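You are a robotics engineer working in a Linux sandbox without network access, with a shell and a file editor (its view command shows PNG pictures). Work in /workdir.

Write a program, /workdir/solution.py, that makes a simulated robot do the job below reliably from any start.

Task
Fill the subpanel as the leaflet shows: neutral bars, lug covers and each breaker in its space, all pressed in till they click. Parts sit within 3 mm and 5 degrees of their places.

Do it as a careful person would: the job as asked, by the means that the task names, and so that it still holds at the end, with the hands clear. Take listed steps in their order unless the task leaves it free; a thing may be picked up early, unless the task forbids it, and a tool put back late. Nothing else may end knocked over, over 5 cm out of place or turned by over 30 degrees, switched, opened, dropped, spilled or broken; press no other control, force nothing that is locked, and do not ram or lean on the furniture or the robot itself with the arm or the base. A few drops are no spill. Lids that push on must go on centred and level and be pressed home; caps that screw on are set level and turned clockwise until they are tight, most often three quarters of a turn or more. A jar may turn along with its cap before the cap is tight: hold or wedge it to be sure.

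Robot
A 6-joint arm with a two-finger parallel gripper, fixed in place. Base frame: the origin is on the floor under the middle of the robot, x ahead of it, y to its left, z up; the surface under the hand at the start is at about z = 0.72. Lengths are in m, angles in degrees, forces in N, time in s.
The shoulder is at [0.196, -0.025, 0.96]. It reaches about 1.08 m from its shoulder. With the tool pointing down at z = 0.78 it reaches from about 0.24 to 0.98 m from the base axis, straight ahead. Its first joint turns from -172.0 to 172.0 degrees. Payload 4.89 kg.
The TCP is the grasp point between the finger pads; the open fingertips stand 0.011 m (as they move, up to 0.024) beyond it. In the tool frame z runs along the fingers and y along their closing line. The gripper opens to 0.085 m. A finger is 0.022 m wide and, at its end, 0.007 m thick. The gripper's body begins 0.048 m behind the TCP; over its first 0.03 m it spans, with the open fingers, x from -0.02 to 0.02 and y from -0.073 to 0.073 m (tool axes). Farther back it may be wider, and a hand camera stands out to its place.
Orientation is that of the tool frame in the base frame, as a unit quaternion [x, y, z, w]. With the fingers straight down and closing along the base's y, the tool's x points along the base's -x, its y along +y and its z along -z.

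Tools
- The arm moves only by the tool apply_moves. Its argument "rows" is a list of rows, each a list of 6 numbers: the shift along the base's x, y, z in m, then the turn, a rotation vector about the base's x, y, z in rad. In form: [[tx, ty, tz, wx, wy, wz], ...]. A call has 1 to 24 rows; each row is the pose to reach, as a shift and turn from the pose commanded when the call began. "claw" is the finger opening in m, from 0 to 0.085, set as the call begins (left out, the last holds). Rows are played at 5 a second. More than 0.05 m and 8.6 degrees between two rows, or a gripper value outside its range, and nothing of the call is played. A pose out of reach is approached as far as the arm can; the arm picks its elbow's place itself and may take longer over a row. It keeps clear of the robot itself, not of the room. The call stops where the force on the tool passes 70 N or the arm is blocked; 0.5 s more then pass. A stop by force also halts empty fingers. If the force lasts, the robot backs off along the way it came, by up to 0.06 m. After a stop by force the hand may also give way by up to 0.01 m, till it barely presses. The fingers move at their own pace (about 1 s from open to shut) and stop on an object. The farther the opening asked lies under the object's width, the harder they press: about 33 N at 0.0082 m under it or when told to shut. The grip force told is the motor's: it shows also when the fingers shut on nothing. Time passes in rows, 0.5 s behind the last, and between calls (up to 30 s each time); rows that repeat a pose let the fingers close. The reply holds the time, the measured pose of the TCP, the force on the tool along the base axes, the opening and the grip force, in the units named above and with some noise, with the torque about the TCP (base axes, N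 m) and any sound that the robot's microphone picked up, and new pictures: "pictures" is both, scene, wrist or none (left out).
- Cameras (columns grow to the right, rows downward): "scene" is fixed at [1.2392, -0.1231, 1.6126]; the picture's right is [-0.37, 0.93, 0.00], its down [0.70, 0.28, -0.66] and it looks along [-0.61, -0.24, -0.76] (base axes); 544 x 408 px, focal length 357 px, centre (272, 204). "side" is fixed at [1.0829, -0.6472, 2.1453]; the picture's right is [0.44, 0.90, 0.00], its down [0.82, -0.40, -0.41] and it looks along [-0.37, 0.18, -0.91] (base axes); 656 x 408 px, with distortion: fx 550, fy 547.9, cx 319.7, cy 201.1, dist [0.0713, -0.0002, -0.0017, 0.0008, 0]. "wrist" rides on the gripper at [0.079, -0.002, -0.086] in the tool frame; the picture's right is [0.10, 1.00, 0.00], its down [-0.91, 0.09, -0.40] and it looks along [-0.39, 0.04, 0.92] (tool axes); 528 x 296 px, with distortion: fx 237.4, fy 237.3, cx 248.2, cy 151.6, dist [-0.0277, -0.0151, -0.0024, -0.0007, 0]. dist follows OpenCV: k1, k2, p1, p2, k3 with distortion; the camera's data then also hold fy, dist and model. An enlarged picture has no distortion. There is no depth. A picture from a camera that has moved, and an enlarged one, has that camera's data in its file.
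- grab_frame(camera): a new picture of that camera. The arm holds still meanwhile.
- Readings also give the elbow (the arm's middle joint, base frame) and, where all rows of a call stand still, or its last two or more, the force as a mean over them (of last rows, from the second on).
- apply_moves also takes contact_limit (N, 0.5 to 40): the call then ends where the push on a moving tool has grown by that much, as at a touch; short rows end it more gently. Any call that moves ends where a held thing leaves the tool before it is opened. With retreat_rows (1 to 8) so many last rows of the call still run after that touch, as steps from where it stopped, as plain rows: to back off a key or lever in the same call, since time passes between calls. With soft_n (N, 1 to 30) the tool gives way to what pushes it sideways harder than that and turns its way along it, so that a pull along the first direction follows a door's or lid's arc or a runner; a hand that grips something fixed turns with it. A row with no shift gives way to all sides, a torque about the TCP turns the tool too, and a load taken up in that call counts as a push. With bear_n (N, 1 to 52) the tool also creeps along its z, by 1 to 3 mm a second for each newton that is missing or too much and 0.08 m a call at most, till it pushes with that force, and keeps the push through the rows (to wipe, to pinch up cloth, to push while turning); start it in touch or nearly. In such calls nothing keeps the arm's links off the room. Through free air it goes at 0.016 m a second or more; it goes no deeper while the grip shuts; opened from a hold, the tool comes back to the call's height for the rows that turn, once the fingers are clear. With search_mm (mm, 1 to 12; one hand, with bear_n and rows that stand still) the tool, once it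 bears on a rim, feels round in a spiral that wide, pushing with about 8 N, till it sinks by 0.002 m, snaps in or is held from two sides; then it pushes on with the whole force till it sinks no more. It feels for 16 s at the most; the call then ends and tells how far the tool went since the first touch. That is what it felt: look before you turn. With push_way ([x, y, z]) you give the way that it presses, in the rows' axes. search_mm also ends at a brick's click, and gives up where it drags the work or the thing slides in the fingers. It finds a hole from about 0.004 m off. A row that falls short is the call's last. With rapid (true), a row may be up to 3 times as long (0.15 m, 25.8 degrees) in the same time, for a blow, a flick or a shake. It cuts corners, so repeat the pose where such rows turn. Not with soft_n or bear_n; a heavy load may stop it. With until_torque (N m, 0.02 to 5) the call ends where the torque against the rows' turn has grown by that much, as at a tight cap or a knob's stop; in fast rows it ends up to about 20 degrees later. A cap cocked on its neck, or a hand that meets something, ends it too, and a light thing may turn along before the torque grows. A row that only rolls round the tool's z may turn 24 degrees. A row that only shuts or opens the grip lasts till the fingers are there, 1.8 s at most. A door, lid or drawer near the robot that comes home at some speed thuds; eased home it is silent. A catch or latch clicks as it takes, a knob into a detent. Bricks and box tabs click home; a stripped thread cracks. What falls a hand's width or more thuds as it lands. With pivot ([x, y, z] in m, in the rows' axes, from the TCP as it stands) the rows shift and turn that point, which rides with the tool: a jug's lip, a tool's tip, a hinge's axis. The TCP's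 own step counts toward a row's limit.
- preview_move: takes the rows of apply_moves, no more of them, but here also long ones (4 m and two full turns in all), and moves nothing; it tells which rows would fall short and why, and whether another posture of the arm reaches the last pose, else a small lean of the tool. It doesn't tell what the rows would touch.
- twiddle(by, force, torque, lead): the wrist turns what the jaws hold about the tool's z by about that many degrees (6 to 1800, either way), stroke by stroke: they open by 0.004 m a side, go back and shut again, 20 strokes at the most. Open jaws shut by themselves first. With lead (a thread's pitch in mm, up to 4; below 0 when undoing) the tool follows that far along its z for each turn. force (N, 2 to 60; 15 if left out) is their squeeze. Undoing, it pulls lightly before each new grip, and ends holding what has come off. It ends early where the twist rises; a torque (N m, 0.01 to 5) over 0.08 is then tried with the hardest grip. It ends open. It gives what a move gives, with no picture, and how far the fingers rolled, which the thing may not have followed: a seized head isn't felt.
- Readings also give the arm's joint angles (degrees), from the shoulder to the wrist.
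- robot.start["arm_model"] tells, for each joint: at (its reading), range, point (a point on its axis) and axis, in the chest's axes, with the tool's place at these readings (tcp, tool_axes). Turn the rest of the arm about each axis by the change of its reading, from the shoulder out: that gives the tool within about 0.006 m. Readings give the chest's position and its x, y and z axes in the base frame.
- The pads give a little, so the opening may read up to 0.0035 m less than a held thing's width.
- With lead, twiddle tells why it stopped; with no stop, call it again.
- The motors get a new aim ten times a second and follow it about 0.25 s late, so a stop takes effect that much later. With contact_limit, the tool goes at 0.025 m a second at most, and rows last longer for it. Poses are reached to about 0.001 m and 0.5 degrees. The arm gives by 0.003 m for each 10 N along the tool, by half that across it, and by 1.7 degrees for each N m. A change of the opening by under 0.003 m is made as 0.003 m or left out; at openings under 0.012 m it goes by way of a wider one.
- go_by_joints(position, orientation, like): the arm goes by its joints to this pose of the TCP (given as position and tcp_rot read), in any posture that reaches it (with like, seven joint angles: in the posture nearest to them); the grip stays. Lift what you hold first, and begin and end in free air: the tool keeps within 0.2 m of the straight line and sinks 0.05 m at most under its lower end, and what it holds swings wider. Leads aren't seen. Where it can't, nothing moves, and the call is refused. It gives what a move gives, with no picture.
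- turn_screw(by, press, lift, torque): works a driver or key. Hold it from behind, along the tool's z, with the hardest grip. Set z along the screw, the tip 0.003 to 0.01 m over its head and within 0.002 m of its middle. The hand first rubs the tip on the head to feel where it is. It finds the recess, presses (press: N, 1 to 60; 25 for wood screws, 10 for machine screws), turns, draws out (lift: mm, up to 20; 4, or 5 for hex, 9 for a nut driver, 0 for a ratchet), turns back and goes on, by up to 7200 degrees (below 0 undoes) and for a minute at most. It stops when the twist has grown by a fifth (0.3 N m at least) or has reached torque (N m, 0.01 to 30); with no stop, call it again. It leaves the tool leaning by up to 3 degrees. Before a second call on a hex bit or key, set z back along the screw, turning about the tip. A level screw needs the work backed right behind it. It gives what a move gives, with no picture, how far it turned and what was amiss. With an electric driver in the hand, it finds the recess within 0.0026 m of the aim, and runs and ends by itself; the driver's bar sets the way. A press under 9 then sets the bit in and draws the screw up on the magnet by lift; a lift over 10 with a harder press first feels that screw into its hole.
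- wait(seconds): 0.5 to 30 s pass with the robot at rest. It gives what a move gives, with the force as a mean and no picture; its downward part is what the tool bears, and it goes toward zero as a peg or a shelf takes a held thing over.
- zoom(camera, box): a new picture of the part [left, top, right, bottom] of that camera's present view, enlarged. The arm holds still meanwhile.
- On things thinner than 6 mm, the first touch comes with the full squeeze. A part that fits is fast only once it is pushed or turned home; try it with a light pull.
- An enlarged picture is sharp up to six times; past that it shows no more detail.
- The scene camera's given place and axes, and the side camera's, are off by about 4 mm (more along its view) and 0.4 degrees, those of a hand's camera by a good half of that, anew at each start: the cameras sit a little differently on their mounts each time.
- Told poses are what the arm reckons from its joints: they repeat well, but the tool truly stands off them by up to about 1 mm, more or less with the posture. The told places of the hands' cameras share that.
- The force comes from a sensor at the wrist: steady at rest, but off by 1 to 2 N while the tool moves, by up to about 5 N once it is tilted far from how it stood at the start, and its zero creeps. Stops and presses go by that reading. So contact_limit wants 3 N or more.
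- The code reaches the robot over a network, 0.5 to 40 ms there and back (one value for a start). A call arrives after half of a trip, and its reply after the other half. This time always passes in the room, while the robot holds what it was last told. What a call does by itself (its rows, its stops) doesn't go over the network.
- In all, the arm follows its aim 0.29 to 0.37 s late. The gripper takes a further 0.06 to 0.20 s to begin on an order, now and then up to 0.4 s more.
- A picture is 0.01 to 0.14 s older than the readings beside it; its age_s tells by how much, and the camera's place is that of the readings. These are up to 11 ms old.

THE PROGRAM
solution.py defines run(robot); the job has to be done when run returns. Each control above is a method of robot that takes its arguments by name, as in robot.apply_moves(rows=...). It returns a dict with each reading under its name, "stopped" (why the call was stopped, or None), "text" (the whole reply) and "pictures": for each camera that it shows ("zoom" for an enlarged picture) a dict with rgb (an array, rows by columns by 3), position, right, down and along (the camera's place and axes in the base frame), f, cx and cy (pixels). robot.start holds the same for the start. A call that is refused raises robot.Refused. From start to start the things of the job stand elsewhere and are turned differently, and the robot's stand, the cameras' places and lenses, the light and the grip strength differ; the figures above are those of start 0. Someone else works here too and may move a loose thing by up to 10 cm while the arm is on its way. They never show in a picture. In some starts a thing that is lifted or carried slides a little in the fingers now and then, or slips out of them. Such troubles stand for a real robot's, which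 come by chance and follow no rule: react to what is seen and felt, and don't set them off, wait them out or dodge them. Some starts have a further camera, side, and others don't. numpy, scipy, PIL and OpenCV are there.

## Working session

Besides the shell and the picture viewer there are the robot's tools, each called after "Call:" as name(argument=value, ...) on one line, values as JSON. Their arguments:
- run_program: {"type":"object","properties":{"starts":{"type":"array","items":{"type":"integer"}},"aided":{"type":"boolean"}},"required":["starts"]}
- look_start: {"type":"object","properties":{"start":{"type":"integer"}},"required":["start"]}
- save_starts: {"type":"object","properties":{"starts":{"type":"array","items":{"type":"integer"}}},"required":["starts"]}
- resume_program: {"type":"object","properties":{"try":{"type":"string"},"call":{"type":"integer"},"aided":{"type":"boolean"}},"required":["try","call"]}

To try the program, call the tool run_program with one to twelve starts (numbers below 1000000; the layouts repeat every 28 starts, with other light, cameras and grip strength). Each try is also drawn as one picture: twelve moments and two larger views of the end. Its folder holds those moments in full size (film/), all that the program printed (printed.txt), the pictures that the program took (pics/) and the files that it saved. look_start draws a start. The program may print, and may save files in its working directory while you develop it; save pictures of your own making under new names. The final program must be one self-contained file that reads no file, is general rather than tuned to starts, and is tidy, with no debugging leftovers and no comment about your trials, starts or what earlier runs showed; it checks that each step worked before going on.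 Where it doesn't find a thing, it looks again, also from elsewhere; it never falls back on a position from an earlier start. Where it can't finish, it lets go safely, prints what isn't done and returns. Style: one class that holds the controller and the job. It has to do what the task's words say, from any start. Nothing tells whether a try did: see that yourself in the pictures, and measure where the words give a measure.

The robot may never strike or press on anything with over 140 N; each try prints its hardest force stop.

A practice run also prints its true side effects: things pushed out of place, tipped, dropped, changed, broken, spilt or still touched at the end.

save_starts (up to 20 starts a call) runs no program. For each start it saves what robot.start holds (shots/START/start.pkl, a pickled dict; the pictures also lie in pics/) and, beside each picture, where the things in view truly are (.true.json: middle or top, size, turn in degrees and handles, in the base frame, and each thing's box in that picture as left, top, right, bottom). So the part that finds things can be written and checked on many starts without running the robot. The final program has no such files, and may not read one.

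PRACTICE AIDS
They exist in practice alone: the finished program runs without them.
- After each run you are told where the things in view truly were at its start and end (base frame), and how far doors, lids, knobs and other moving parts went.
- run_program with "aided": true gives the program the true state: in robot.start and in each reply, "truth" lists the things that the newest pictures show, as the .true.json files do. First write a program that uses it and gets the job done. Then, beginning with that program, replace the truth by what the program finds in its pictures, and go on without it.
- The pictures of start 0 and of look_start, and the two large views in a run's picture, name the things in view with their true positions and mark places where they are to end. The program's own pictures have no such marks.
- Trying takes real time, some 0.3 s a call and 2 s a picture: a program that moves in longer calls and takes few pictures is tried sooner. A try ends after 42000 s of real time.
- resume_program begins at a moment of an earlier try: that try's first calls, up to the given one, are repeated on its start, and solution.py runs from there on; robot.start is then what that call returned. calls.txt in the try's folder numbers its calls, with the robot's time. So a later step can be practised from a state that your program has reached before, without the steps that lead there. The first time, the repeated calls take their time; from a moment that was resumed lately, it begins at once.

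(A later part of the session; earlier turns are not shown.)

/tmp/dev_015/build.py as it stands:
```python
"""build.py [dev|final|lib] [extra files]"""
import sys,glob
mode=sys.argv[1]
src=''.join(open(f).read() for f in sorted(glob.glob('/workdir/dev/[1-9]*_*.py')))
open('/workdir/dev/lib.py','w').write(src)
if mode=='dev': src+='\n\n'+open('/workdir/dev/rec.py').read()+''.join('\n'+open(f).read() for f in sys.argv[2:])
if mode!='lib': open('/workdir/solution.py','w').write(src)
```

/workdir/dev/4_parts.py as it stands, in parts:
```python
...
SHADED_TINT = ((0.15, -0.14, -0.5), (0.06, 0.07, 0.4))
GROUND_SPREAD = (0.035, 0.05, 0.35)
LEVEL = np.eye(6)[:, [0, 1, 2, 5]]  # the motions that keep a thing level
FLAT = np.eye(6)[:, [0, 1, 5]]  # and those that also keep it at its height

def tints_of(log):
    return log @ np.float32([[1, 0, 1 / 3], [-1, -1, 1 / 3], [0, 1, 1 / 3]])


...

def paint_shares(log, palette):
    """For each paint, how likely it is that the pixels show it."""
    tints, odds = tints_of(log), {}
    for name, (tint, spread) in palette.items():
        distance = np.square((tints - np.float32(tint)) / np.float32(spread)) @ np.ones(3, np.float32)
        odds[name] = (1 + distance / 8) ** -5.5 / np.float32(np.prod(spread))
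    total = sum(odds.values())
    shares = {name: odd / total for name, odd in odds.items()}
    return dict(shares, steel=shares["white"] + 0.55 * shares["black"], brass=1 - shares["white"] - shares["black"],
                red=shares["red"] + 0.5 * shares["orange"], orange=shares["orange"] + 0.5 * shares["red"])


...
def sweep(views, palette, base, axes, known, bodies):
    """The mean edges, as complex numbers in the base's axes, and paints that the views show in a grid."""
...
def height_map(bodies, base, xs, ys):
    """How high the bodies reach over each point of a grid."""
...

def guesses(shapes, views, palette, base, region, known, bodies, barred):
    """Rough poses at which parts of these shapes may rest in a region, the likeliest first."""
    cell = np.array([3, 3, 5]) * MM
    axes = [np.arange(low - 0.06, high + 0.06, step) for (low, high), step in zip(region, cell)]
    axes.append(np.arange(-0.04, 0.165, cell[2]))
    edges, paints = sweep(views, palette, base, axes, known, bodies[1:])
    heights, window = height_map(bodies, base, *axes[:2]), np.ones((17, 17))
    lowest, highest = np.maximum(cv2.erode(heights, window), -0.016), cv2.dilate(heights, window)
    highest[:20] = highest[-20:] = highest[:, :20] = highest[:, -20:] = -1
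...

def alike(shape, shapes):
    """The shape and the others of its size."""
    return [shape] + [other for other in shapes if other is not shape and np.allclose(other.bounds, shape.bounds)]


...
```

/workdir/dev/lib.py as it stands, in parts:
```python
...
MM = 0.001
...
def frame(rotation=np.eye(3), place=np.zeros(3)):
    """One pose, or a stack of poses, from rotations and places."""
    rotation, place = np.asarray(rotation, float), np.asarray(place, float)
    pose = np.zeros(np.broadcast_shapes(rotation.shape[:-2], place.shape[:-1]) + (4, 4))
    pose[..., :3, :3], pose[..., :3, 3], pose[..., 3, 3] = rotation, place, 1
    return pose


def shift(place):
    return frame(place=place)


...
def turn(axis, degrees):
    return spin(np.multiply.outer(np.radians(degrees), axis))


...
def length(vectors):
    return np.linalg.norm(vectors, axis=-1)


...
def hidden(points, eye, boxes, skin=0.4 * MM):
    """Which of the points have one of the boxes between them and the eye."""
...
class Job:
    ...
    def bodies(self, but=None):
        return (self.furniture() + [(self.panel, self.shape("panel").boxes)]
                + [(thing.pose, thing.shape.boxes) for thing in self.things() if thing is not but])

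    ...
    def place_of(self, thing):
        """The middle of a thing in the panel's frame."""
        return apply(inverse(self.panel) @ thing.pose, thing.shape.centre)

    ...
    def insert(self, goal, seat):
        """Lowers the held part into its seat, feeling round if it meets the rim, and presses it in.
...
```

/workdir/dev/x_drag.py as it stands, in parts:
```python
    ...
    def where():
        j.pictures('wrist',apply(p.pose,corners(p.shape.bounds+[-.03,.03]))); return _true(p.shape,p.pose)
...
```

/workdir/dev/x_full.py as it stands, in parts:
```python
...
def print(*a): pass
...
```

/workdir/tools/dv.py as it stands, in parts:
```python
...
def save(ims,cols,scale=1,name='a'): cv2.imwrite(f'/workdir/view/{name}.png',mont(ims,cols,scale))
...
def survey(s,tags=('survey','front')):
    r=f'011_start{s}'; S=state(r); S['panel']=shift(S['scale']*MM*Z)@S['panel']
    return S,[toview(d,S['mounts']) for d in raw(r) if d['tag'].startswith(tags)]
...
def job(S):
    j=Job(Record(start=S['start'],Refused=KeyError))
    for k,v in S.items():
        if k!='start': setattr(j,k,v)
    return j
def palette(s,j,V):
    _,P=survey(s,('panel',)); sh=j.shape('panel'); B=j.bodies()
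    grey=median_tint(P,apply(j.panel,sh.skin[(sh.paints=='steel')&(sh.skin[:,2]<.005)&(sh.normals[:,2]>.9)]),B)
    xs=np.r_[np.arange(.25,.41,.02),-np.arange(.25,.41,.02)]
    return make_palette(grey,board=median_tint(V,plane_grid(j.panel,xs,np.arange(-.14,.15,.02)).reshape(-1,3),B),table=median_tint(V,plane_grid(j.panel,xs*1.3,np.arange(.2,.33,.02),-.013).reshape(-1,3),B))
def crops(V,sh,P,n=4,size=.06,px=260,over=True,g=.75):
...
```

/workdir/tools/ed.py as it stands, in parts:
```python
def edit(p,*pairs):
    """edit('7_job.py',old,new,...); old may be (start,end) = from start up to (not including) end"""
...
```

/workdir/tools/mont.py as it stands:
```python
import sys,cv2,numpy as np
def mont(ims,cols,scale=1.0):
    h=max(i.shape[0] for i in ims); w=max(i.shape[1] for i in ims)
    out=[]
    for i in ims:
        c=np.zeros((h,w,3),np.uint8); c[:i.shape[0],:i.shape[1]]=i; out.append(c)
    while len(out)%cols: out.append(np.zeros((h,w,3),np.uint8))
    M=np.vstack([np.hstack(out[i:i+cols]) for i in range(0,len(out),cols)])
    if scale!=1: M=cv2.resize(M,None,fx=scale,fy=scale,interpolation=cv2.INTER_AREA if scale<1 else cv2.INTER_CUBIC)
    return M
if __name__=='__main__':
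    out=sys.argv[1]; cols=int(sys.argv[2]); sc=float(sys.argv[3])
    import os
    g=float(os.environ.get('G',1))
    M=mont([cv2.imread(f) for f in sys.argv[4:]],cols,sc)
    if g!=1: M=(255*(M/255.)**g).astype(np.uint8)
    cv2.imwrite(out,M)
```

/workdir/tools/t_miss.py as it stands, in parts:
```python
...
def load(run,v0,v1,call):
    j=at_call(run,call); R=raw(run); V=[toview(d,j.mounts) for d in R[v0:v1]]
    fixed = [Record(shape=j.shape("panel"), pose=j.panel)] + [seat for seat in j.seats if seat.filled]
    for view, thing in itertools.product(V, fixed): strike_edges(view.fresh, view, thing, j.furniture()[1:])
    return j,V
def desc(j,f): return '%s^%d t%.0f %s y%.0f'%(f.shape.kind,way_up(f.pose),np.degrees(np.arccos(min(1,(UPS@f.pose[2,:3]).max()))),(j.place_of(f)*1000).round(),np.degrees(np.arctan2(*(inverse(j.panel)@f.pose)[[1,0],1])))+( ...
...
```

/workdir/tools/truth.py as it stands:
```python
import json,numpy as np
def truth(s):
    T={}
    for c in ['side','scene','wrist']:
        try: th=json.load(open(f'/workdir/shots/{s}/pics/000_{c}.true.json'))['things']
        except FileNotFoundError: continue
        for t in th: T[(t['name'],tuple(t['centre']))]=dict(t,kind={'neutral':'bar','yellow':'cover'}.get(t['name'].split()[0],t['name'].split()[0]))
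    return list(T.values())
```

```bash
cd /workdir && cat tools/t_search.py tools/dv.py; cat dev/2_shapes.py
```

```text
"""t_search.py [-q] run[:call].. : redo each recorded search offline; compare with the truth"""
import sys; sys.path.insert(0,'/workdir/tools')
from dv import *
from t_miss import desc
def searches(run):
    R=raw(run); out=[]
    for tag,g in itertools.groupby(range(len(R)),lambda i:R[i]['tag']):
        g=list(g)
        if tag!='search': continue
        calls=sorted({d['call'] for d in stream(run,'snaps')})
        for c,h in itertools.groupby(g,lambda i:max(c for c in calls if c<R[i]['call'])): out.append((c,list(h)))
    return R,out
def setup(run,R,c,idx):
    d=[d for d in stream(run,'snaps') if d['call']==c][-1]; j=job(state(run)); j.shapes={}
    j.parts=[Record(shape=j.shape(k),pose=P,looked_twice=False,plain=True) for k,P in d['parts']]
    for s,(f,k) in zip(j.seats,d['seats']): s.filled,s.clicked,s.shape=f,k,j.shape(s.shape.kind)
    j.grips={s.shape.kind:0 for s in j.seats}
    V=[toview(R[i],j.mounts) for i in idx]
    fixed = [Record(shape=j.shape("panel"), pose=j.panel)] + [seat for seat in j.seats if seat.filled]
    for view, thing in itertools.product(V, fixed): strike_edges(view.fresh, view, thing, j.furniture()[1:])
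    T=[]
    for i in idx:
        t=R[i]['truth']; t=t['things'] if isinstance(t,dict) else t
        for x in t or []:
            if 'centre' in x and re.search('bar|cover|breaker',x['name']) and all(length(np.array(x['centre'])-y['centre'])>.004 for y in T): T.append(x)
    T=[t for t in T if all(length(apply(p.pose,p.shape.centre)-t['centre'])>.006 for p in j.things())]
    return j,V,T
if __name__=='__main__':
  for a in sys.argv[1:]:
    run,_,only=a.partition(':'); R,S=searches(run); line=[]
    for c,idx in S:
        if only and str(c) not in only.split(','): continue
        j,V,T=setup(run,R,c,idx)
        for t in T:
            c3=np.array(t['centre']); xy=apply(inverse(j.panel),c3)
            if len(views_of(V,c3))<4: continue
            region=np.clip(xy[:2,None]+np.array([-1,1])*.14,TABLE[:,:1],TABLE[:,1:]); n=len(j.parts); old=list(j.parts)
            j.parts=[p for p in j.parts if length(j.place_of(p)-xy)>.03]; B=j.bodies(); K=j.missing() or j.kinds()
            F=find_parts(guesses(K,V,j.palette,j.panel,region,j.things(),B,[]),K,V,j.palette,B)
            hit=[f for f in F if length(j.place_of(f)-xy)<.005 and f.shape.kind in t['name']]
            line.append(('%d:%s'%(c,'P' if hit[0].plain else 's') if hit else '[%d MISS %s %s t%.0f]'%(c,t['name'][:6],(xy*1000).round(),t.get('tilt',0)))+''.join('<%s>'%desc(j,f) for f in F if not any(f is h for h in hit)))
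            j.parts=old
    print(run,re.sub(r'\.(?=[ \]])| (?= )','',' '.join(line)),flush=True)
"""dev helpers: load recorded views, draw overlays"""
import pickle,sys,time
sys.path.insert(0,'/workdir/dev');sys.path.insert(0,'/workdir/tools')
from lib import *
from truth import truth
from mont import mont
np.set_printoptions(precision=2,suppress=True,linewidth=200)
def raw(run):
    out=[]
    with open(f'/workdir/runs/{run}/views.pkl','rb') as f:
        while True:
            try: out.append(pickle.load(f))
            except Exception: return out
def state(run): return pickle.load(open(f'/workdir/runs/{run}/state.pkl','rb'))
def toview(d,mounts=None):
    rgb=cv2.imdecode(d['png'],1); T=d['told']
    v=make_view(dict(rgb=rgb,right=T[:3,0],down=T[:3,1],along=T[:3,2],position=T[:3,3],f=d['f'],cx=d['centre'][0]+.5,cy=d['centre'][1]+.5),d['camera'])
    if mounts: v.pose=v.pose@mounts[d['camera']]
    v.blinds=d['blinds']; v.tag=d['tag']; v.tool=d['tool']; v.width=d['width']
    return v
def draw(v,items,g=.75,z=1,others=()):
    im=(255*(v.rgb[...,::-1]/255)**g).astype(np.uint8).copy()
    if z!=1: im=cv2.resize(im,None,fx=z,fy=z,interpolation=cv2.INTER_CUBIC)
    for it in items:
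        sh,P=it[:2]; col=it[2] if len(it)>2 else (0,255,0)
        c=seen_edges(v,sh,P,others)
        for p in (project(v,apply(P,sh.edges[c]))+.5)*z-.5: cv2.circle(im,(int(p[0]*8),int(p[1]*8)),5,col,-1,cv2.LINE_AA,3)
    return im
def save(ims,cols,scale=1,name='a'): cv2.imwrite(f'/workdir/view/{name}.png',mont(ims,cols,scale))
SURVEYS=(4,5,8,9,12,15,21,23,24,27)
def survey(s,tags=('survey','front')):
    r=f'011_start{s}'; S=state(r); S['panel']=shift(S['scale']*MM*Z)@S['panel']
    return S,[toview(d,S['mounts']) for d in raw(r) if d['tag'].startswith(tags)]
def stops(V): return [list(g) for _,g in itertools.groupby(V,lambda v:tuple(np.round(v.tool[:3,3],2)))]
def ortho(W,P,xs,ys,h=0):
    G=plane_grid(P,xs,ys,h); out=np.zeros(G.shape,np.float32)
    for v in W:
        p=project(v,G); m=in_picture(v,p); out[m]=sample(v.rgb,p)[m]
    return out
def job(S):
    j=Job(Record(start=S['start'],Refused=KeyError))
    for k,v in S.items():
        if k!='start': setattr(j,k,v)
    return j
def palette(s,j,V):
    _,P=survey(s,('panel',)); sh=j.shape('panel'); B=j.bodies()
    grey=median_tint(P,apply(j.panel,sh.skin[(sh.paints=='steel')&(sh.skin[:,2]<.005)&(sh.normals[:,2]>.9)]),B)
    xs=np.r_[np.arange(.25,.41,.02),-np.arange(.25,.41,.02)]
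    return make_palette(grey,board=median_tint(V,plane_grid(j.panel,xs,np.arange(-.14,.15,.02)).reshape(-1,3),B),table=median_tint(V,plane_grid(j.panel,xs*1.3,np.arange(.2,.33,.02),-.013).reshape(-1,3),B))
def crops(V,sh,P,n=4,size=.06,px=260,over=True,g=.75):
    c=apply(P,sh.centre); out=[]
    W=sorted([v for v in V if in_picture(v,project(v,c),25)],key=lambda v:-np.min(np.r_[project(v,c),v.extent-project(v,c)]))
    W=[min(T,key=W.index) for T in stops([v for v in V if any(v is w for w in W)])] if 0 else W
    for v in W[:n]:
        r=size*pixels_per_metre(v,c); m=project(v,c); z=px/2/r
        im=cv2.warpAffine((255*(v.rgb[...,::-1]/255)**g).astype(np.uint8),np.array([[z,0,px/2-z*m[0]],[0,z,px/2-z*m[1]]]),(px,px),flags=cv2.INTER_CUBIC)
        if over:
            for p in (project(v,apply(P,sh.edges[seen_edges(v,sh,P)]))-m)*z+px/2: cv2.circle(im,(int(p[0]*8),int(p[1]*8)),4,(0,255,0),-1,cv2.LINE_AA,3)
        out.append(im)
    return out+[np.zeros((px,px,3),np.uint8)]*(n-len(out))
def stream(run,name):
    out=[]
    with open(f'/workdir/runs/{run}/{name}.pkl','rb') as f:
        while True:
            try: out.append(pickle.load(f))
            except Exception: return out
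def at_call(run,c):
    """the job as at the first snapshot from call c on"""
    d=next(d for d in stream(run,'snaps') if d['call']>=c); j=job(state(run)); j.reading=d['reading']; j.shapes={}
    j.parts=[Record(shape=j.shape(k),pose=P,looked_twice=False,plain=True) for k,P in d['parts']]
    for s,(f,k) in zip(j.seats,d['seats']): s.filled,s.clicked,s.shape=f,k,j.shape(s.shape.kind)
    j.grips={k:make_grips(j.shape(k),j.bracket[:3,3]) for k in {s.shape.kind:0 for s in j.seats}}; j.snap=d
    return j
def fit_pics(run,idx,z=1):
    R=raw(run); j=job(state(run)); F={f['views'][0]:f for f in stream(run,'fits') if f['views']}
    return [draw(toview(R[i],j.mounts),[(j.shape(F[i]['kind']),F[i]['found'])] if i in F else [],z=z) for i in idx]


# ---------------------------------------------------------------- shapes
# The panel's frame lies on the board under its middle: x along the row of spaces, y to the leaflet.

PITCH, SPACES = 25.4, 14
PAN_TOP, BOARD_THICKNESS = 22.0, 15.0
BOARD_HEIGHT = 0.735  # roughly, in metres: a first guess for the cameras
LUGS = ((-140, 88, 39), (-65, 88, 39))
HOLDERS = ((-90, -92, 44), (90, -92, 44))
ENTRIES = {"bar": 5.6, "cover": 18.8, "breaker": 12.0}  # how far over its seat a part meets its guides
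POLES = {"red": 1, "blue": 1, "white": 1, "orange": 2, "green": 2}


def block(x, y, half_x, half_y, low, high, colour=None):
    return ((x - half_x, x + half_x), (y - half_y, y + half_y), (low, high)), colour


def panel_design():
    blocks = [block(0, 0, 210.4, 128.2, 0, 4, "steel"), block(0, 0, 183.3, 44, 4, PAN_TOP, "black"),
              block(0, -51, 183.3, 7, 4, PAN_TOP, "black"),
              block(105, 89.1, 65.2, 23.2, 4, 4.2, "white"),
              block(0, -51.15, 178.1, 6.25, PAN_TOP, PAN_TOP + 0.15, "white")]
    for side in (-1, 1):
        blocks += [block(side * 209.1, 0, 1.3, 128.2, 4, 68.6, "steel"),
                   block(0, side * 126.9, 210.4, 1.3, 4, 68.6, "steel"),
                   block(side * 180.65, 0, 2.65, 44, PAN_TOP, 32.2, "black"),
                   block(0, side * 41.35, 183.3, 2.65, PAN_TOP, 32.2, "black")]
        for x, y, z in HOLDERS:
            blocks += [block(x + side * 52.3, y, 2.2, 10.7, z, 49.6, "black"),
                       block(x, y + side * 8.45, 54.5, 2.25, z, 49.6, "black")]
    blocks += [block(x, y, 54.5, 10.7, 4, z, "black") for x, y, z in HOLDERS]
    blocks += [block(x, y, 17.6, 17.6, 4, 38.8, "black") for x, y, _ in LUGS]
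    blocks += [block(x, y, 10.1, 10.1, 38.8, 55.3, "steel") for x, y, _ in LUGS]
    blocks += [block((k - 6.5) * PITCH, 23.1, 1.4, 9.8, PAN_TOP, 34, "brass") for k in range(SPACES)]
    return blocks, [((x, y, 57.8), Z, 4.25, "black") for x, y, _ in LUGS]


def board_design():
    """The board under the panel, with its corner brackets and the cleats beside the parts' slots."""
    blocks = [block(0, 0, 450, 170, -BOARD_THICKNESS, 0)]
    slots = [(283, 0, 28.5), (355.5, 0, 15.5), (414.5, 0, 15.5)] + [(x, -112, 15.5) for x in (271, 330, 389.5)]
    for side, edge in itertools.product((-1, 1), repeat=2):
        blocks += [block(side * 217, edge * 111, 6, 30, 0, 13), block(side * 193, edge * 135, 30, 6, 0, 13)]
        blocks += [block(side * x + edge * half, y, 2, 20, 0, 5.5) for x, y, half in slots]
        blocks += [block(side * x, 105 + edge * 9, 5, 2, 0, 5.5) for x in (265, 345)]
    return np.array([box for box, _ in blocks], float)


def leaflet_design():
    """The sheet, from the middle of its lower edge, and the frames that are printed on it."""
    frames = [block(x, y, 50.25, 65.75, 0, 0.15, "white") for x in np.arange(-1.5, 2) * 100.5 for y in (70.5, 202)]
    return [block(0, 148.5, 210, 148.5, -5, 0, "white")] + frames, []


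def breaker_design(colour):
    poles, case = POLES[colour], "white" if colour == "white" else "black"
    half = poles * PITCH / 2 - 0.3
    blocks = [block(0, 0, half, 38, 0, 41.6, case), block(0, 0, half, 22, 41.6, 57.3, case),
              block(0, -4, half - 5.9, 3.6, 57.3, 67, "black" if colour == "white" else colour),
              block(0, 0, half, 22, 57.3, 57.5, colour)]
    dots = [(((k - (poles - 1) / 2) * PITCH, -30, 43.4), Z, 3.6, "brass") for k in range(poles)]
    if colour == "white":
        dots.append(((0, 12.5, 58.2), Z, 3.3, "yellow"))
    return blocks, dots


def bar_design():
    along = 10.5 * np.arange(-4, 5)
    holes = [((x, side * 6.05, 11), side * Y, 2.1, "black") for x in along for side in (-1, 1)]
    return [block(0, 0, 50, 6, 0, 18, "steel")], holes + [((x, 0, 19.6), Z, 2.7, "brass") for x in along]


def cover_design():
    walls = [block(side * 12, 0, 1.5, 13.5, 0, 19, "yellow") for side in (-1, 1)]
    walls += [block(0, side * 12, 13.5, 1.5, 0, 19, "yellow") for side in (-1, 1)]
    return walls + [block(0, 0, 13.5, 13.5, 19, 23, "yellow")], []


def spaced(low, high, step):
    count = max(1, round((high - low) / step))
    return low + (np.arange(count) + 0.5) * (high - low) / count


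def creases(boxes, step):
    """Points and directions along the edges of a body made of boxes; a thin box is a print on it."""
    points, ways = [], []
    solids = boxes[(np.diff(boxes)[..., 0] > 1).all(1)]
    for box, axis in itertools.product(boxes, range(3)):
        thin = box[2, 1] - box[2, 0] < 1
        if thin and axis == 2:
            continue
        spans = [box[0], box[1], box[2, 1:] if thin else box[2]]
        spans[axis] = spaced(*box[axis], step)
        line = np.array(list(itertools.product(*spans)))
        a, b = np.delete(np.eye(3), axis, 0) * 0.5
        filled = sum(inside(line + i * a + j * b, solids).astype(int) for i in (-1, 1) for j in (-1, 1))
        line = line[filled == 2 if thin else filled % 2 == 1]
        points.append(line)
        ways.append(np.tile(np.eye(3)[axis], (len(line), 1)))
    return np.vstack(points), np.vstack(ways)


def faces(boxes, colours, step):
    """Points on the outer faces of a body made of boxes, with their normals and colours."""
    points, normals, paints = [], [], []
    for (box, colour), axis, side in itertools.product(zip(boxes, colours), range(3), (0, 1)):
        if box[2, 1] - box[2, 0] < 1 and (axis, side) != (2, 1):
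            continue
        spans = [spaced(*span, step) for span in box]
        spans[axis] = box[axis, side:side + 1]
        normal = np.eye(3)[axis] * (2 * side - 1)
        grid = np.array(list(itertools.product(*spans)))
        grid = grid[~inside(grid + 0.1 * normal, boxes)]
        points += list(grid)
        normals += [normal] * len(grid)
        paints += [colour] * len(grid)
    return np.array(points), np.array(normals), np.array(paints)


def make_shape(kind, scale):
    """The model of a thing: its boxes, points on its edges and coloured points on its faces."""
    designs = {"panel": panel_design, "leaflet": leaflet_design, "bar": bar_design, "cover": cover_design}
    blocks, dots = designs[kind]() if kind in designs else breaker_design(kind)
    step = {"panel": 6.0, "leaflet": 12.0, "bar": 2.5, "cover": 2.0}.get(kind, 3.0)
    boxes = np.array([box for box, _ in blocks], float)
    edges, ways = creases(boxes, step)
    if kind == "cover" or kind in POLES:
        top = boxes[-1:] if kind == "cover" else boxes[1:2]
        seam, along = creases(top, step)
        keep = (seam[:, 2] == top[0, 2, 0]) & ((along[:, 1] == 1) | (kind == "cover"))
        edges, ways = np.vstack([edges, seam[keep]]), np.vstack([ways, along[keep]])
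    skin, normals, paints = faces(boxes, [colour for _, colour in blocks], 2 * step)
    for centre, normal, radius, colour in dots:
        spokes = turn(normal, np.arange(0, 360, 60)) @ X
        edges, ways = np.vstack([edges, centre + radius * spokes]), np.vstack([ways, np.cross(normal, spokes)])
        bare = length(skin - centre) > radius + 1.2
        skin, normals = np.vstack([skin[bare], centre]), np.vstack([normals[bare], normal])
        paints = np.append(paints[bare], colour)
    size = scale * MM
    bounds = size * np.stack([boxes[:, :, 0].min(0), boxes[:, :, 1].max(0)], 1)
    return Record(kind=kind, size=size, boxes=boxes * size, bounds=bounds, centre=bounds.mean(1), step=step * size,
                  edges=edges * size, ways=ways, skin=skin * size, normals=normals, paints=paints,
                  main_paints=sorted({blocks[0][1], blocks[-1][1]}))
```

```bash
cd /workdir && cat tools/t_det.py tools/t_miss.py tools/ed.py; cat dev/7_job.py
```

```text
import sys; sys.path.insert(0,'/workdir/tools')
from dv import *
G=pickle.load(open('/workdir/tools/gt.pkl','rb'))
for s in map(int,sys.argv[1:]):
    S,V=survey(s); j=job(S); pal=palette(s,j,V); t=time.time()
    sh=[j.shape(k) for k in ['bar','cover',*POLES]]; pan=Record(shape=j.shape('panel'),pose=j.panel)
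    for v in V: strike_edges(v.fresh,v,pan,j.furniture()[1:])
    g=guesses(sh,V,pal,j.panel,[[-.58,.58],[-.21,.3]],[],j.bodies(),[(j.panel,pan.shape.bounds[None])]); t1=time.time()
    F=find_parts(g,sh,V,pal,j.bodies()); out=[]; used=set()
    for r,T in zip(G[s],truth(s)):
        c=apply(r[1],j.shape(r[0]).centre); d=[length(apply(f.pose,f.shape.centre)-c) for f in F]; i=np.argmin(d); f=F[i]
        if d[i]>.01: out.append('%s%d:MISS'%(r[0][:2],r[3])); continue
        used.add(i); a=angle_between(f.pose,r[1]) if r[0] in POLES else np.degrees(np.arccos(min(1,f.pose[:3,2]@r[1][:3,2])))
        tilt=np.degrees(np.arccos(np.clip(f.pose[2,2],-1,1)))
        out.append('%s%d:%.0f,%.0f'%(r[0][:2],r[3],f.support*100,f.paint*100)+(' KIND' if f.shape.kind!=r[0] else '')+(' ANG%d'%a if a>14 else '')+(' TILT%d'%tilt if abs(tilt-r[3])>3 else '')+(' D%.1f'%(d[i]*1000) if d[i]>.0015 else ''))
    print(s,'%.0f+%.0fs'%(t1-t,time.time()-t1),len(g),' '.join(out),'| FALSE',[(f.shape.kind,'%.2f %.2f %d'%(f.support,f.paint,f.count),apply(inverse(j.panel),f.pose[:3,3])) for i,f in enumerate(F) if i not in used],flush=True)
    pickle.dump([(f.shape.kind,f.pose) for f in F],open(f'/workdir/runs/011_start{s}/found.pkl','wb'))
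"""t_miss.py run v0 v1 call x y [barred]: why is the part near x,y (mm) not found?"""
import sys; sys.path.insert(0,'/workdir/tools')
from dv import *
def load(run,v0,v1,call):
    j=at_call(run,call); R=raw(run); V=[toview(d,j.mounts) for d in R[v0:v1]]
    fixed = [Record(shape=j.shape("panel"), pose=j.panel)] + [seat for seat in j.seats if seat.filled]
    for view, thing in itertools.product(V, fixed): strike_edges(view.fresh, view, thing, j.furniture()[1:])
    return j,V
def desc(j,f): return '%s^%d t%.0f %s y%.0f'%(f.shape.kind,way_up(f.pose),np.degrees(np.arccos(min(1,(UPS@f.pose[2,:3]).max()))),(j.place_of(f)*1000).round(),np.degrees(np.arctan2(*(inverse(j.panel)@f.pose)[[1,0],1])))+(' sup%.2f paint%.2f n%d'%(f.support,f.paint,f.count) if hasattr(f,'support') else ' m%.2f'%f.merit)
def miss(j,V,xy,half=.14,barred=[]):
    xy=np.array(xy)*MM; j.parts=[p for p in j.parts if length(j.place_of(p)[:2]-xy)>.02]; B=j.bodies()
    region=np.clip(xy[:,None]+np.array([-1,1])*half,TABLE[:,:1],TABLE[:,1:]); out=[]
    for g in guesses(j.kinds(),V,j.palette,j.panel,region,j.things(),B,barred):
        if length(j.place_of(g)[:2]-xy)<.04:
            near=views_of(V,apply(g.pose,g.shape.centre))
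            first=sighting(g.shape,draw_in(g.shape,g.pose,near,B,(3,1.5)),near,j.palette,B)
            f=settle(alike(g.shape,j.kinds()),first.pose,near,j.palette,B); out.append(f)
            print(desc(j,g),'| %.2f |'%first.support,desc(j,f),'ov%.2f'%overlap(f,B),rests(f,B))
            if len(out)>5: break
    return out
if __name__=='__main__':
    a=sys.argv; j,V=load(a[1],*map(int,a[2:5])); miss(j,V,(float(a[5]),float(a[6])))
def edit(p,*pairs):
    """edit('7_job.py',old,new,...); old may be (start,end) = from start up to (not including) end"""
    s=open('/workdir/dev/'+p).read()
    for a,b in zip(pairs[::2],pairs[1::2]):
        if isinstance(a,tuple):
            assert s.count(a[0])==1,(s.count(a[0]),a[0]); i=s.index(a[0]); a=s[i:s.index(a[1],i+1) if a[1] else None]
        assert s.count(a)==1,(s.count(a),a)
        s=s.replace(a,b)
    open('/workdir/dev/'+p,'w').write(s)


# ---------------------------------------------------------------- the job

ROOMY = 20 * MM  # a gap that leaves no doubt
ARM_DOUBT = 4 * MM  # by which the arm may be thicker than its model
MOST_TRIES = 45  # steps for one seat


class Job:
    """The controller and the job. A step that does not work raises RuntimeError and is tried anew."""

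    def __init__(self, robot):
        self.robot, self.reading = robot, robot.start
        self.arm, self.aim, self.least_gap = make_arm(robot.start), self.tool, MM
        self.cameras = {name: make_view(picture) for name, picture in robot.start["pictures"].items()}
        self.mounts = {name: np.eye(4) for name in self.cameras}
        self.bracket = inverse(self.tool) @ self.cameras["wrist"].pose
        self.panel, self.scale, self.shapes, self.grips = None, 0.97, {}, {}
        self.leaflet, self.grey, self.palette = None, None, None
        self.seats, self.parts, self.held, self.caught = [], [], None, False
        self.astray = None  # a place in the panel's frame where things are not as they were seen
        self.misses = []  # the tool's poses at which it failed to get hold of a part

    # ---- state

    @property
    def tool(self):
        return frame(Rotation.from_quat(self.reading["tcp_rot"]).as_matrix(), self.reading["position"])

    @property
    def force(self):
        return np.array(self.reading.get("mean force") or self.reading["force"])

    def shape(self, kind):
        if (kind, self.scale) not in self.shapes:
            self.shapes[kind, self.scale] = make_shape(kind, self.scale)
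        return self.shapes[kind, self.scale]

    def hand(self, opening=None, closing=None):
        opening = min(self.reading["width"], OPEN) if opening is None else opening
        return hand_boxes(self.bracket[:3, 3], opening, closing)

    def furniture(self):
        floor = -BOARD_THICKNESS * self.scale * MM
        ground = np.vstack([[[*TABLE, (floor - 0.05, floor)]], BOARD * self.scale * MM])
        sheet, doubt = (self.panel @ LEAFLET, 15 * MM) if self.leaflet is None else (self.leaflet, 0)
        return [(self.panel, ground), (sheet @ inverse(LEAFLET), LEAFLET_STAND), (sheet, SHEET.boxes[:1] + [-doubt, doubt])]

    def things(self):
        """The parts that lie loose and those that are in their seats."""
        return [part for part in self.parts if part is not self.held] + [seat for seat in self.seats if seat.filled]

    def bodies(self, but=None):
        return (self.furniture() + [(self.panel, self.shape("panel").boxes)]
                + [(thing.pose, thing.shape.boxes) for thing in self.things() if thing is not but])

    def no_go(self, but=None):
        """What the arm keeps clear of on its ways: the bodies, and the layer in which a part may have been moved."""
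        return make_solids(self.bodies(but) + [(self.panel, np.array([[*TABLE, (0, CRUISE - 0.02)]]))])

    # ---- moving

    def command(self, rows, **options):
        """Plays rows; raises if they ended early for any other reason than a touch that was asked for."""
        rows = np.asarray(rows, float)
        self.reading = self.robot.apply_moves(rows=rows.tolist(), **options)
        text, stopped = self.reading["text"], self.reading["stopped"] or ""
        self.listen(text)
        touched, short = "as much as was asked" in stopped, "out of reach" in text
        if touched:
            way = unit(rows[-1, :3])
            self.aim = shift(way * (way @ motion(self.aim, self.tool)[:3])) @ self.aim
        elif stopped or short or "bear_n" in options:
            self.aim = self.tool
        else:
            self.aim = nudged(self.aim, rows[-1], self.aim[:3, 3])
        if "leant on something" in text:
            raise RuntimeError("the arm touched something")
        if short or (stopped and not touched):
            raise RuntimeError(stopped or "a pose was out of reach")
        return touched

    def listen(self, text):
        """Notes the sounds of the catches; a pop near a filled seat may mean that its part has come loose."""
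        for sound in re.findall(r"snap|click|pop", " ".join(re.findall(r"heard.*", text))):
            self.caught = sound != "pop"
            for seat in self.seats:
                seat.clicked &= self.caught or length(motion(self.tool, seat.pose)[:2]) > 0.04

    def follow(self, poses, **options):
        """Goes through poses, which lie a row apart at the most; tells whether a touch ended the way."""
        for first in range(0, len(poses), 21):
            rows = motion(self.aim, poses[first:first + 21])
            if self.command(np.vstack([rows, rows[-1]]), **options):
                return True
            self.aim = nudged(self.aim, 0.3 * motion(self.aim, self.tool), self.aim[:3, 3])
        return False

    def slide(self, goal, stride=0.015, **options):
        return self.follow(between(self.aim, goal, stride), **options)

    def obstructed(self, goal):
        """Goes straight to a pose and tells whether something is in the way; a single jolt does not count."""
        return all(self.slide(goal, contact_limit=6) for _ in range(2))

    def set_claw(self, opening):
        self.command(np.zeros((3, 6)), claw=float(np.clip(opening, 0, OPEN)))

    def arm_room(self, poses, solids):
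        """For each tool pose, the arm's play and its gap to the solids; below zero where it cannot go."""
        _, play, balls, radii = posture(self.arm, poses)
        gaps, near = play.copy(), play > -0.05
        gaps[near] = ball_gaps(balls[near], radii, solids) - ARM_DOUBT
        return np.column_stack([play, gaps])

    def arm_costs(self, poses, solids):
        """For each tool pose, how awkward the arm's posture is."""
        room, angles = self.arm_room(poses, solids), posture(self.arm, poses)[0]
        strain = np.square((angles[:, 2:] - [80, 105, 88, 0]) / [65, 75, 55, 200]).sum(1)
        cramp = 15 * np.maximum(1 - room.min(1) / ROOMY, 0) ** 2 + 2 * np.maximum(8 - room[:, 1] / MM, 0)
        return np.where((room > [MM, self.least_gap]).all(1), strain + cramp, np.inf)

    def load(self):
        """The hand and what it holds, as bodies in the tool frame."""
        return [(np.eye(4), self.hand())] + ([(self.held.grip, self.held.shape.boxes)] if self.held else [])

    def detours(self, start, goal, solids):
        """Lists of poses by way of which the hand may get from one pose to another, the lowest first."""
        ends = np.stack([start, goal])
        places, rolls = apply(inverse(self.panel), ends[:, :3, 3]), posture(self.arm, ends)[0][:, 5]
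        yield []
        for pull, rise, bow in itertools.product((0, 0.07, 0.15), (0, 0.02, 0.04, 0.07, 0.1, 0.14, 0.2),
                                                 (None, 0.0, 0.06, -0.06)):
            height = ends[:, 2, 3].max() + rise
            keys = [shift((height - pose[2, 3]) * Z) @ pose for pose in ends]
            if bow is not None:
                ahead = apply(self.panel, [[x, bow, height - self.panel[2, 3]] for x in places[:, 0]])
                pans = posture(self.arm, frame(DOWN, ahead))[0][:, 0]
                keys[1:1] = frame(turn(Z, pans - np.clip(rolls, -150, 150)) @ DOWN, ahead)
            pulls = pull + np.arange(0, 0.13, 0.01)
            choices = [shift(np.outer(pulls, unit((self.arm.origin - key[:3, 3]) * [1, 1, 0]))) @ key for key in keys]
            yield [poses[self.arm_room(poses, solids).clip(max=[0, ROOMY]).sum(1).argmax()] for poses in choices]

    def route(self, start, goal, load, solids):
        """A way from one pose to another that keeps clear of everything, the more so far from its ends, or None."""
        ends = np.stack([start, goal])
        (play, arm_gaps), tight = self.arm_room(ends, solids).T, None
        gaps = np.stack([arm_gaps.clip(min=[-1, 0]), load_gaps(ends, load, solids)])
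        for keys in self.detours(start, goal, solids):
            path = np.concatenate([glide(self.arm, a, b) for a, b in zip([start] + keys, keys + [goal])])
            from_ends = length(path[:, None, :3, 3] - ends[:, :3, 3]) + MM * angle_between(path[:, None], ends)
            wanted = (gaps[:, None] + 0.15 * np.maximum(from_ends - 0.05, 0) - 3 * MM).min(2)
            room = self.arm_room(path, solids)
            if room[:, 0].min() > min(play[0], -9 * MM) - MM and (room[:, 1] > wanted[0].clip(max=0)).all():
                found = np.stack([room[:, 1], load_gaps(path, load, solids)])
                if (found >= wanted.clip(max=0.85 * ROOMY)).all():
                    return path
                if tight is None and (found >= wanted.clip(max=0.4 * ROOMY)).all():
                    tight = path
        return tight

    def travel(self, goal, stops=()):
        """Goes to a pose, by way of those stops that the arm can take in."""
        load, solids = self.load(), self.no_go()
        stops = [stop for stop in stops
                 if min(self.arm_room(stop[None], solids).min(), load_gaps(stop[None], load, solids)[0]) > ROOMY / 2]
        for first in range(len(stops) + 1):
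            keys = [self.tool, *stops[first:], goal]
            legs = [self.route(a, b, load, solids) for a, b in zip(keys, keys[1:])]
            if all(leg is not None for leg in legs):
                path = np.concatenate(legs)
                return self.follow(np.concatenate([path[:-2][:1], path[:-2][1::2], path[-2:]]))
        raise RuntimeError("there is no clear way")

    # ---- looking

    def zoom(self, camera, box):
        picture = self.robot.zoom(camera=camera, box=[int(round(edge)) for edge in box])["pictures"]["zoom"]
        view = make_view(picture, camera)
        view.pose = view.pose @ self.mounts[camera]
        view.blinds = [(self.tool, self.hand()[:-2] + [-MM, MM])]
        if camera != "wrist":
            _, _, balls, radii = posture(self.arm, self.tool[None])
            view.blinds.append((np.eye(4), balls[0, :, :, None] + radii[:, None, None] * [-1, 1]))
        return view

    def pictures(self, camera, points, grain=None):
        """Enlarged pictures that cover the points: one, or as many as give pixels of about that size."""
        whole = self.cameras[camera]
        if camera == "wrist":
            whole.pose = self.tool @ self.bracket
        pixels = np.clip(project(whole, points), 0, whole.extent)
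        low, high = pixels.min(0), pixels.max(0)
        counts = np.ones(2, int)
        if grain is not None:
            tile = whole.extent * grain * pixels_per_metre(whole, points.mean(0))
            counts = np.maximum(np.ceil((high - low) / tile - 0.2).astype(int), 1)
        size = whole.extent * np.clip(((high - low) / whole.extent / (0.95 * counts + 0.05)).max(), 1 / 6, 1)
        starts = [np.linspace(a, b - s, n) if n > 1 else [(a + b - s) / 2] for a, b, s, n in zip(low, high, size, counts)]
        starts = np.clip(list(itertools.product(*starts)), 0, whole.extent - size)
        return [self.zoom(camera, np.r_[start, start + size]) for start in starts]

    def face(self, target, way, distance, headings=()):
        """Brings the hand's camera to look at a point from about that way and distance.

        headings are directions, to one of which the camera's side of the hand should turn.
        """
        side = unit(np.cross(way, X + 0.1 * Y))
        aside = np.array([(0, 0)] + list(itertools.product((7, 14, 22, 32), range(0, 360, 45))))
        ways = spin(np.radians(aside[:, :1]) * (turn(way, aside[:, 1]) @ side)) @ way
        sight = unit(self.bracket[:3, 2] + 0.7 * Z)
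        rolls = turn(sight, np.arange(0, 360, 15.0))
        turns = np.stack([swing(DOWN @ sight, -each) @ DOWN @ rolls for each in ways])
        ranges = np.array([1, 0.85, 0.7, 1.2, 1.5])[:, None, None]
        eyes = target + distance * ranges[..., None] * ways[:, None]
        poses = frame(turns, eyes - turns @ self.bracket[:3, 3])
        costs = (aside[:, :1] + 40 * abs(np.log(ranges)) + 20 * (1 + poses[..., 2, 2])).ravel()
        poses = poses.reshape(-1, 4, 4)
        angles, play, _, _ = posture(self.arm, poses)
        costs += 0.04 * abs(angles[:, 5] - posture(self.arm, self.tool[None])[0][0, 5])
        if len(headings):
            costs += 25 * (1 - (poses[:, :3, 0] @ np.transpose(headings)).max(1))
        poses, solids = poses[play > 0][np.argsort(costs[play > 0])], self.no_go()
        for first in range(0, len(poses), 100):
            some = poses[first:first + 100]
            clear = (self.arm_room(some, solids).min(1) > ROOMY) & (load_gaps(some, self.load(), solids) > 0.028)
            for pose in some[clear][:3]:
                if self.route(self.tool, pose, self.load(), solids) is not None:
                    return self.travel(pose)
        raise RuntimeError("there is no place to look from")

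    def look_over(self, middle, half, slope, distance, grain=None):
        """Pictures of a box in the panel's frame, seen from above with that slope."""
        way = self.panel[:3, :3] @ unit(np.r_[slope, 1.0])
        short = self.panel[:3, int(half[1] < half[0])]
        self.face(apply(self.panel, middle), way, distance, () if half[0] == half[1] else (short, -short))
        return self.pictures("wrist", apply(self.panel, middle + corners(np.outer(half, [-1, 1]))), grain)

    # ---- finding the panel

    def sight_panel(self):
        """Finds the panel roughly with the fixed cameras, or else with all and the hand raised; tells if it did."""
        shape, names = self.shape("panel"), [name for name in self.cameras if name != "wrist"]
        for _ in range(3):
            found = []
            for name in names:
                view = self.zoom(name, np.r_[0, 0, self.cameras[name].extent])
                eye, ahead = view.pose[:3, 3], view.pose[:3, 2]
                _, pose = find_panel(view, shape, eye + ahead * (BOARD_HEIGHT - eye[2]) / ahead[2], 0.4)
                view, = self.pictures(name, apply(pose, 1.25 * corners(shape.bounds)))
                found.append(find_panel(view, shape, pose[:3, 3], 0.08))
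            merit, self.panel = max(found, key=lambda match: match[0])
            if merit > 0.08:
                return True
            names = list(self.cameras)
            with contextlib.suppress(RuntimeError):
                self.slide(shift(0.08 * Z) @ self.tool)
        return False

    def measure_panel(self):
        """Fits the panel's pose and size, and the hand camera's error, to views from all sides."""
        views, sights = [], []
        for x, slope, distance, heading in ((0, (0, 0.1), 0.36, Y), (-0.1, (0.35, 0), 0.23, X),
                                            (0.1, (-0.2, 0), 0.3, X), (0, (0, -0.25), 0.28, -Y),
                                            (0.1, (-0.35, 0), 0.23, -X), (-0.1, (0.2, 0), 0.3, -X)):
            shape, axes = self.shape("panel"), self.panel[:3, :3]
            self.face(apply(self.panel, x * X), axes @ unit(np.r_[slope, 1.0]), distance, [axes @ heading])
            if not views:
                view, = self.pictures("wrist", apply(self.panel, 1.15 * corners(shape.bounds)))
                (_, self.panel), self.scale = max(
                    ((find_panel(view, make_shape("panel", scale), self.panel[:3, 3], 0.08), scale)
                     for scale in (0.88, 0.92, 0.96, 1.0, 1.04)), key=lambda match: match[0][0])
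            shape, pose = self.shape("panel"), self.panel
            stop = self.pictures("wrist", apply(pose, corners(shape.bounds)), 0.8 * MM)
            for blur in (8 * MM, 4 * MM, 2 * MM):
                pose = climb(edge_merit(shape, pose, stop, blur, most=400), pose, pose[:3, 3],
                             blur * np.array([1.2, 1.2, 2, 0, 0, 3]), 6)
            sights.append((stop[0].pose[:3, 3], refine(shape, pose, stop, (3, 2, 2, 1, 1))))
            views += stop
        rays = np.vstack([np.column_stack([np.eye(3), eye - pose[:3, 3]]) for eye, pose in sights])
        *place, growth = np.linalg.lstsq(rays, np.hstack([eye for eye, _ in sights]), rcond=None)[0]
        along = unit(sum(pose[:3, 0] for _, pose in sights) * [1, 1, 0])
        pose, scale, mount = adjust(frame(swing(X, along), place), self.scale * growth, views,
                                    np.repeat((5, 4, 3, 2, 1), 4), self.mounts["wrist"])
        if edge_support(make_shape("panel", scale), pose, views)[0] < 0.4:
            raise RuntimeError("the panel does not fit its pictures")
        self.panel, self.scale = pose, scale
        self.panel, self.scale, self.mounts["wrist"] = adjust(pose, scale, views, (2, 2, 1.5, 1, 1, 1), mount,
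                                                              self.feel_panel())
        shape = self.shape("panel")
        floor = shape.skin[(shape.paints == "steel") & (shape.skin[:, 2] < 5 * MM) & (shape.normals[:, 2] > 0)]
        self.grey = median_tint(views, apply(self.panel, floor), self.bodies())

    def feel_panel(self):
        """The height of the panel, from a light touch on the floor of its row of spaces."""
        depth = PAN_TOP * self.scale * MM + fingertip(0)
        touch = self.panel @ frame(turn(Z, -90) @ DOWN, [0, -12 * MM, depth])
        self.set_claw(0)
        self.travel(shift(0.09 * Z) @ touch)
        self.slide(shift(10 * MM * Z) @ touch, contact_limit=5)
        if not self.slide(shift(-10 * MM * Z) @ touch, MM, contact_limit=3.5):
            raise RuntimeError("the panel is not where it was seen")
        height = self.tool[2, 3] - depth
        self.slide(shift(0.1 * Z) @ touch)
        self.set_claw(OPEN)
        return height
```

```bash
cd /workdir && cp -r dev /tmp/dev_bak6 && cat > /tmp/e1.py <<'EOF'
import sys; sys.path.insert(0,'/workdir/tools')
from ed import edit
edit('4_parts.py',
('def paint_shares(log, palette):','    total = sum(odds'),
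'''def paint_shares(log, palette):
    """For each paint, how likely it is that the pixels show it; a colour at full scale may truly be brighter."""
    odds, clipped = {}, (log > FULL_SCALE).any(-1)
    tints, glaring = tints_of(log), log[clipped]
    for name, (tint, spread) in palette.items():
        steps = np.float32([tint[0], 0, tint[1]])
        due = (glaring - steps).max(1, keepdims=True) + steps
        tints[clipped] = tints_of(np.where(glaring > FULL_SCALE, np.minimum(due, glaring + 0.3), glaring))
        distance = np.square((tints - np.float32(tint)) / np.float32(spread)) @ np.ones(3, np.float32)
        odds[name] = (1 + distance / 8) ** -5.5 / np.float32(np.prod(spread))
''',
'GROUND_SPREAD = (0.035, 0.05, 0.35)\n','GROUND_SPREAD = (0.035, 0.05, 0.35)\nFULL_SCALE = np.log(245 + 25)\n',
('def guesses(','def alike('),
'''def resting_turns(fallen):
    """Turns in which a part may rest: on a face or leaning a little, and after a fall on any level edge."""
    sides = np.stack([np.eye(3), turn(X, 90), turn(Y, 90), turn(X, 180)])
    slants = [turn(X, [20, 45, 70, 110, 135, 160]), turn(Y, [35, 55, 125, 145]), turn(X, [-50, -25, 25, 50]) @ sides[2]]
    return np.vstack([turn(Y, lean) @ sides for lean in (0, -14, 14)] + slants * fallen)


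def guesses(shapes, views, palette, base, region, known, bodies, barred):
    """Rough poses at which parts of these shapes may rest in a region, the likeliest first."""
    cell = np.array([3, 3, 5]) * MM
    axes = [np.arange(low - 0.06, high + 0.06, step) for (low, high), step in zip(region, cell)]
    axes.append(np.arange(-0.04, 0.2, cell[2]))
    edges, paints = sweep(views, palette, base, axes, known, bodies[1:])
    heights, window = height_map(bodies, base, *axes[:2]), np.ones((17, 17))
    lowest, highest = np.maximum(cv2.erode(heights, window), -0.016), cv2.dilate(heights, window)
    highest[highest > (0.012 if barred else 0.095)] = 0.012
    highest[:20] = highest[-20:] = highest[:, :20] = highest[:, -20:] = -1
    highest[height_map(barred, base, *axes[:2]) > 0] = -1
    strides, zs, found = np.array([1, len(axes[0]), heights.size]), axes[2][:, None, None], []
    for shape, rest in itertools.product(shapes, resting_turns(not barred)):
        up, halves = rest[2], shape.bounds[:, 1] - shape.centre
        half, level = 1 / abs(up / halves).max(), abs(up).max() > 0.99
        top = shape.centre + half * up
        lines = np.flatnonzero((abs(shape.ways @ up) < 0.75) & ((shape.edges - shape.centre) / halves @ up > 0.2)
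                               & ~hidden(shape.edges, shape.centre + 10 * up, shape.boxes))
        spots = np.flatnonzero((shape.normals @ up > 0.6) & np.isin(shape.paints, shape.main_paints))
        lines, spots = lines[::1 + len(lines) // 70], spots[::1 + len(spots) // 30]
        hues = {paint: shape.skin[spots][shape.paints[spots] == paint] - top for paint in set(shape.paints[spots])}
        resting = (zs - 2 * half > lowest - 4 * MM) & (zs - 2 * half < highest + 4 * MM) & (zs - half > heights - 5 * MM)
        cells = np.flatnonzero(resting & ((highest - lowest > 8 * MM) | level) & (zs < 0.165))
        cells = cells[sum(paints[paint][cells] for paint in shape.main_paints) > 0.25]
        best, turns = np.zeros(len(cells)), np.zeros((len(cells), 3, 3))
        for rotation in turn(Z, np.arange(0, 360, 9)) @ rest:
            def offsets(points):
                return np.rint(points @ rotation.T / cell).astype(int) @ strides

            share = sum(paints[paint][cells[:, None] + offsets(points)].sum(1) for paint, points in hues.items()) / len(spots)
            some = np.flatnonzero(share > 0.35)
            ways = np.complex64(-(shape.ways[lines] @ rotation.T @ [1, -1j, 0]) ** 2)
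            merit = share[some] * (edges[cells[some, None] + offsets(shape.edges[lines] - top)] @ ways).real / len(lines)
            better = merit > best[some]
            best[some[better]], turns[some[better]] = merit[better], rotation
        places = np.column_stack([axis[i] for axis, i in zip(axes, np.unravel_index(cells, resting.shape)[::-1])])
        for _ in range(8 if level else 2):
            if best.max(initial=0) > 0.1:
                index = best.argmax()
                pose = base @ frame(turns[index], places[index]) @ shift(-top)
                found.append(Record(shape=shape, pose=pose, merit=best[index]))
                best[length((places - places[index])[:, :2]) < 0.025] = 0
    return sorted(found, key=lambda guess: -guess.merit)


''')
EOF
python3 /tmp/e1.py && python3 dev/build.py dev dev/x_full.py && time (echo 021_start61:421 021_start53:286,554 021_start37:1446,1561 021_start30:2204 | xargs -n1 -P2 python3 tools/t_search.py 2>&1 | tail -30)
```

```text
021_start61 421:s
021_start53 554:P
021_start30 2204:P<red^4 t21 [-187 -77 49] y76 sup0.54 paint0.93 n113>
021_start37 1446:P 1561:P
real	3m15.848s
user	5m33.475s
sys	0m2.179s
```

```bash
cd /workdir && time (echo 4 5 8 9 12 15 21 23 24 27 | xargs -n5 -P2 python3 tools/t_det.py 2>&1 | sed -E 's/ [a-z]{2}[0-9]+:[0-9]+,[0-9]+( [A-Z])/ @&/g; s/([^@]) [a-z]{2}[0-9]+:[0-9]+,[0-9]+/\1/g; s/([^@]) [a-z]{2}[0-9]+:[0-9]+,[0-9]+/\1/g;s/([^@]) [a-z]{2}[0-9]+:[0-9]+,[0-9]+/\1/g;s/([^@]) [a-z]{2}[0-9]+:[0-9]+,[0-9]+/\1/g')
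```

```text
15 24+18s 207 gr0:66,88 | FALSE []
4 24+20s 236 @ co90:72,80 ANG179 | FALSE []
5 18+17s 159 @ wh90:65,98 ANG179 | FALSE []
21 19+28s 240 @ ba0:72,93 D2.2 @ co90:69,83 ANG179 | FALSE []
8 18+23s 216 @ ba90:67,72 TILT80 | FALSE []
23 19+32s 243 @ or0:68,97 D1.7 | FALSE [('bar', '0.79 0.75 155', array([-0.1 , -0.13,  0.06]))]
9 19+33s 244 @ ba0:67,94 D2.0 @ wh81:70,96 ANG179 @ bl90:73,56 ANG178 | FALSE []
24 15+30s 152 gr0:70,92 | FALSE [('bar', '0.64 0.54 176', array([-0.08, -0.13,  0.05]))]
12 18+26s 203 gr0:69,97 | FALSE [('red', '0.45 0.98 66', array([-0.11, -0.12,  0.05]))]
27 20+30s 227 gr0:69,92 | FALSE []
real	3m58.499s
user	7m24.485s
sys	0m4.715s
```

```bash
cd /workdir && cat > /tmp/t.py <<'EOF'
import sys; sys.path.insert(0,'/workdir/tools')
from dv import *
from t_miss import desc
ims=[]
for s in (23,24,12):
    S,V=survey(s); j=job(S)
    for k,P in pickle.load(open(f'/workdir/runs/011_start{s}/found.pkl','rb')):
        f=Record(shape=j.shape(k),pose=P,merit=0); p=j.place_of(f)
        if abs(p[0])<.15 and p[2]>.04:
            print(s,j.scale,desc(j,f)); ims+=crops(V,f.shape,P,4,.07,240)
save(ims,4)
EOF
python3 /tmp/t.py
```

```text
23 0.9413366491890957 bar^3 t25 [ -95. -126.   56.] y90 m0.00
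24 0.9856079523015177 bar^3 t19 [ -90. -131.   55.] y-90 m0.00
12 0.9863517261079451 red^2 t28 [-110. -100.   82.] y-2 m0.00
```

View /workdir/view/a.png

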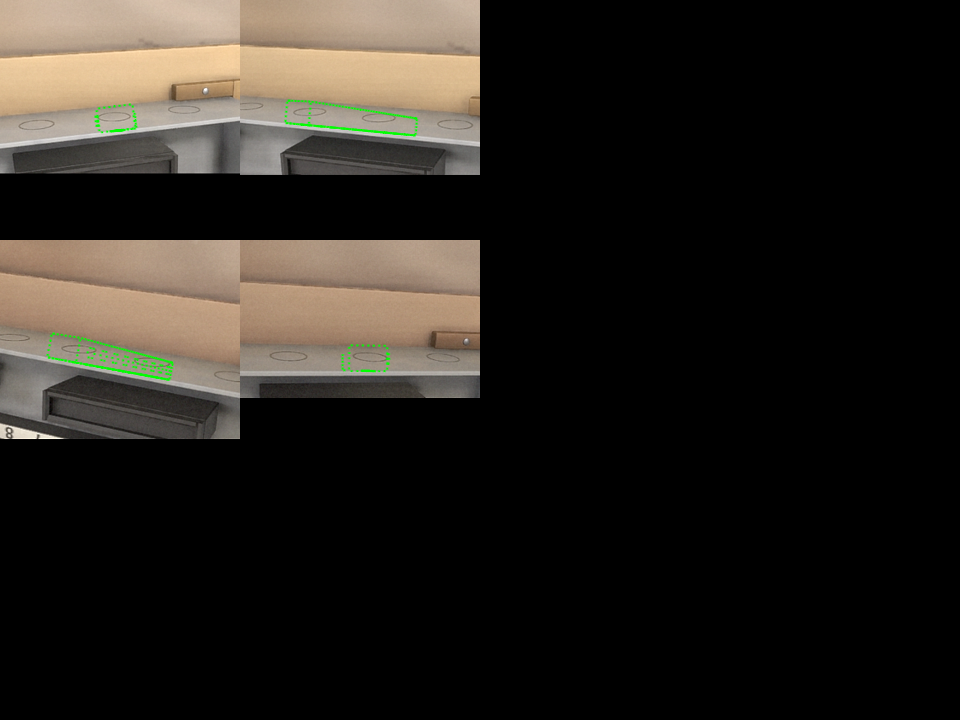

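```bash
cd /workdir && time (echo 021_start61 021_start53 021_start37 021_start30 018_start23 018_start33 018_start37 018_start40 | xargs -n1 -P2 python3 tools/t_search.py 2>&1 | tail -30)
```

```text
Still running in the background as job /tmp/bash_jobs.1000/acc355a5572f (pid 7853).
```

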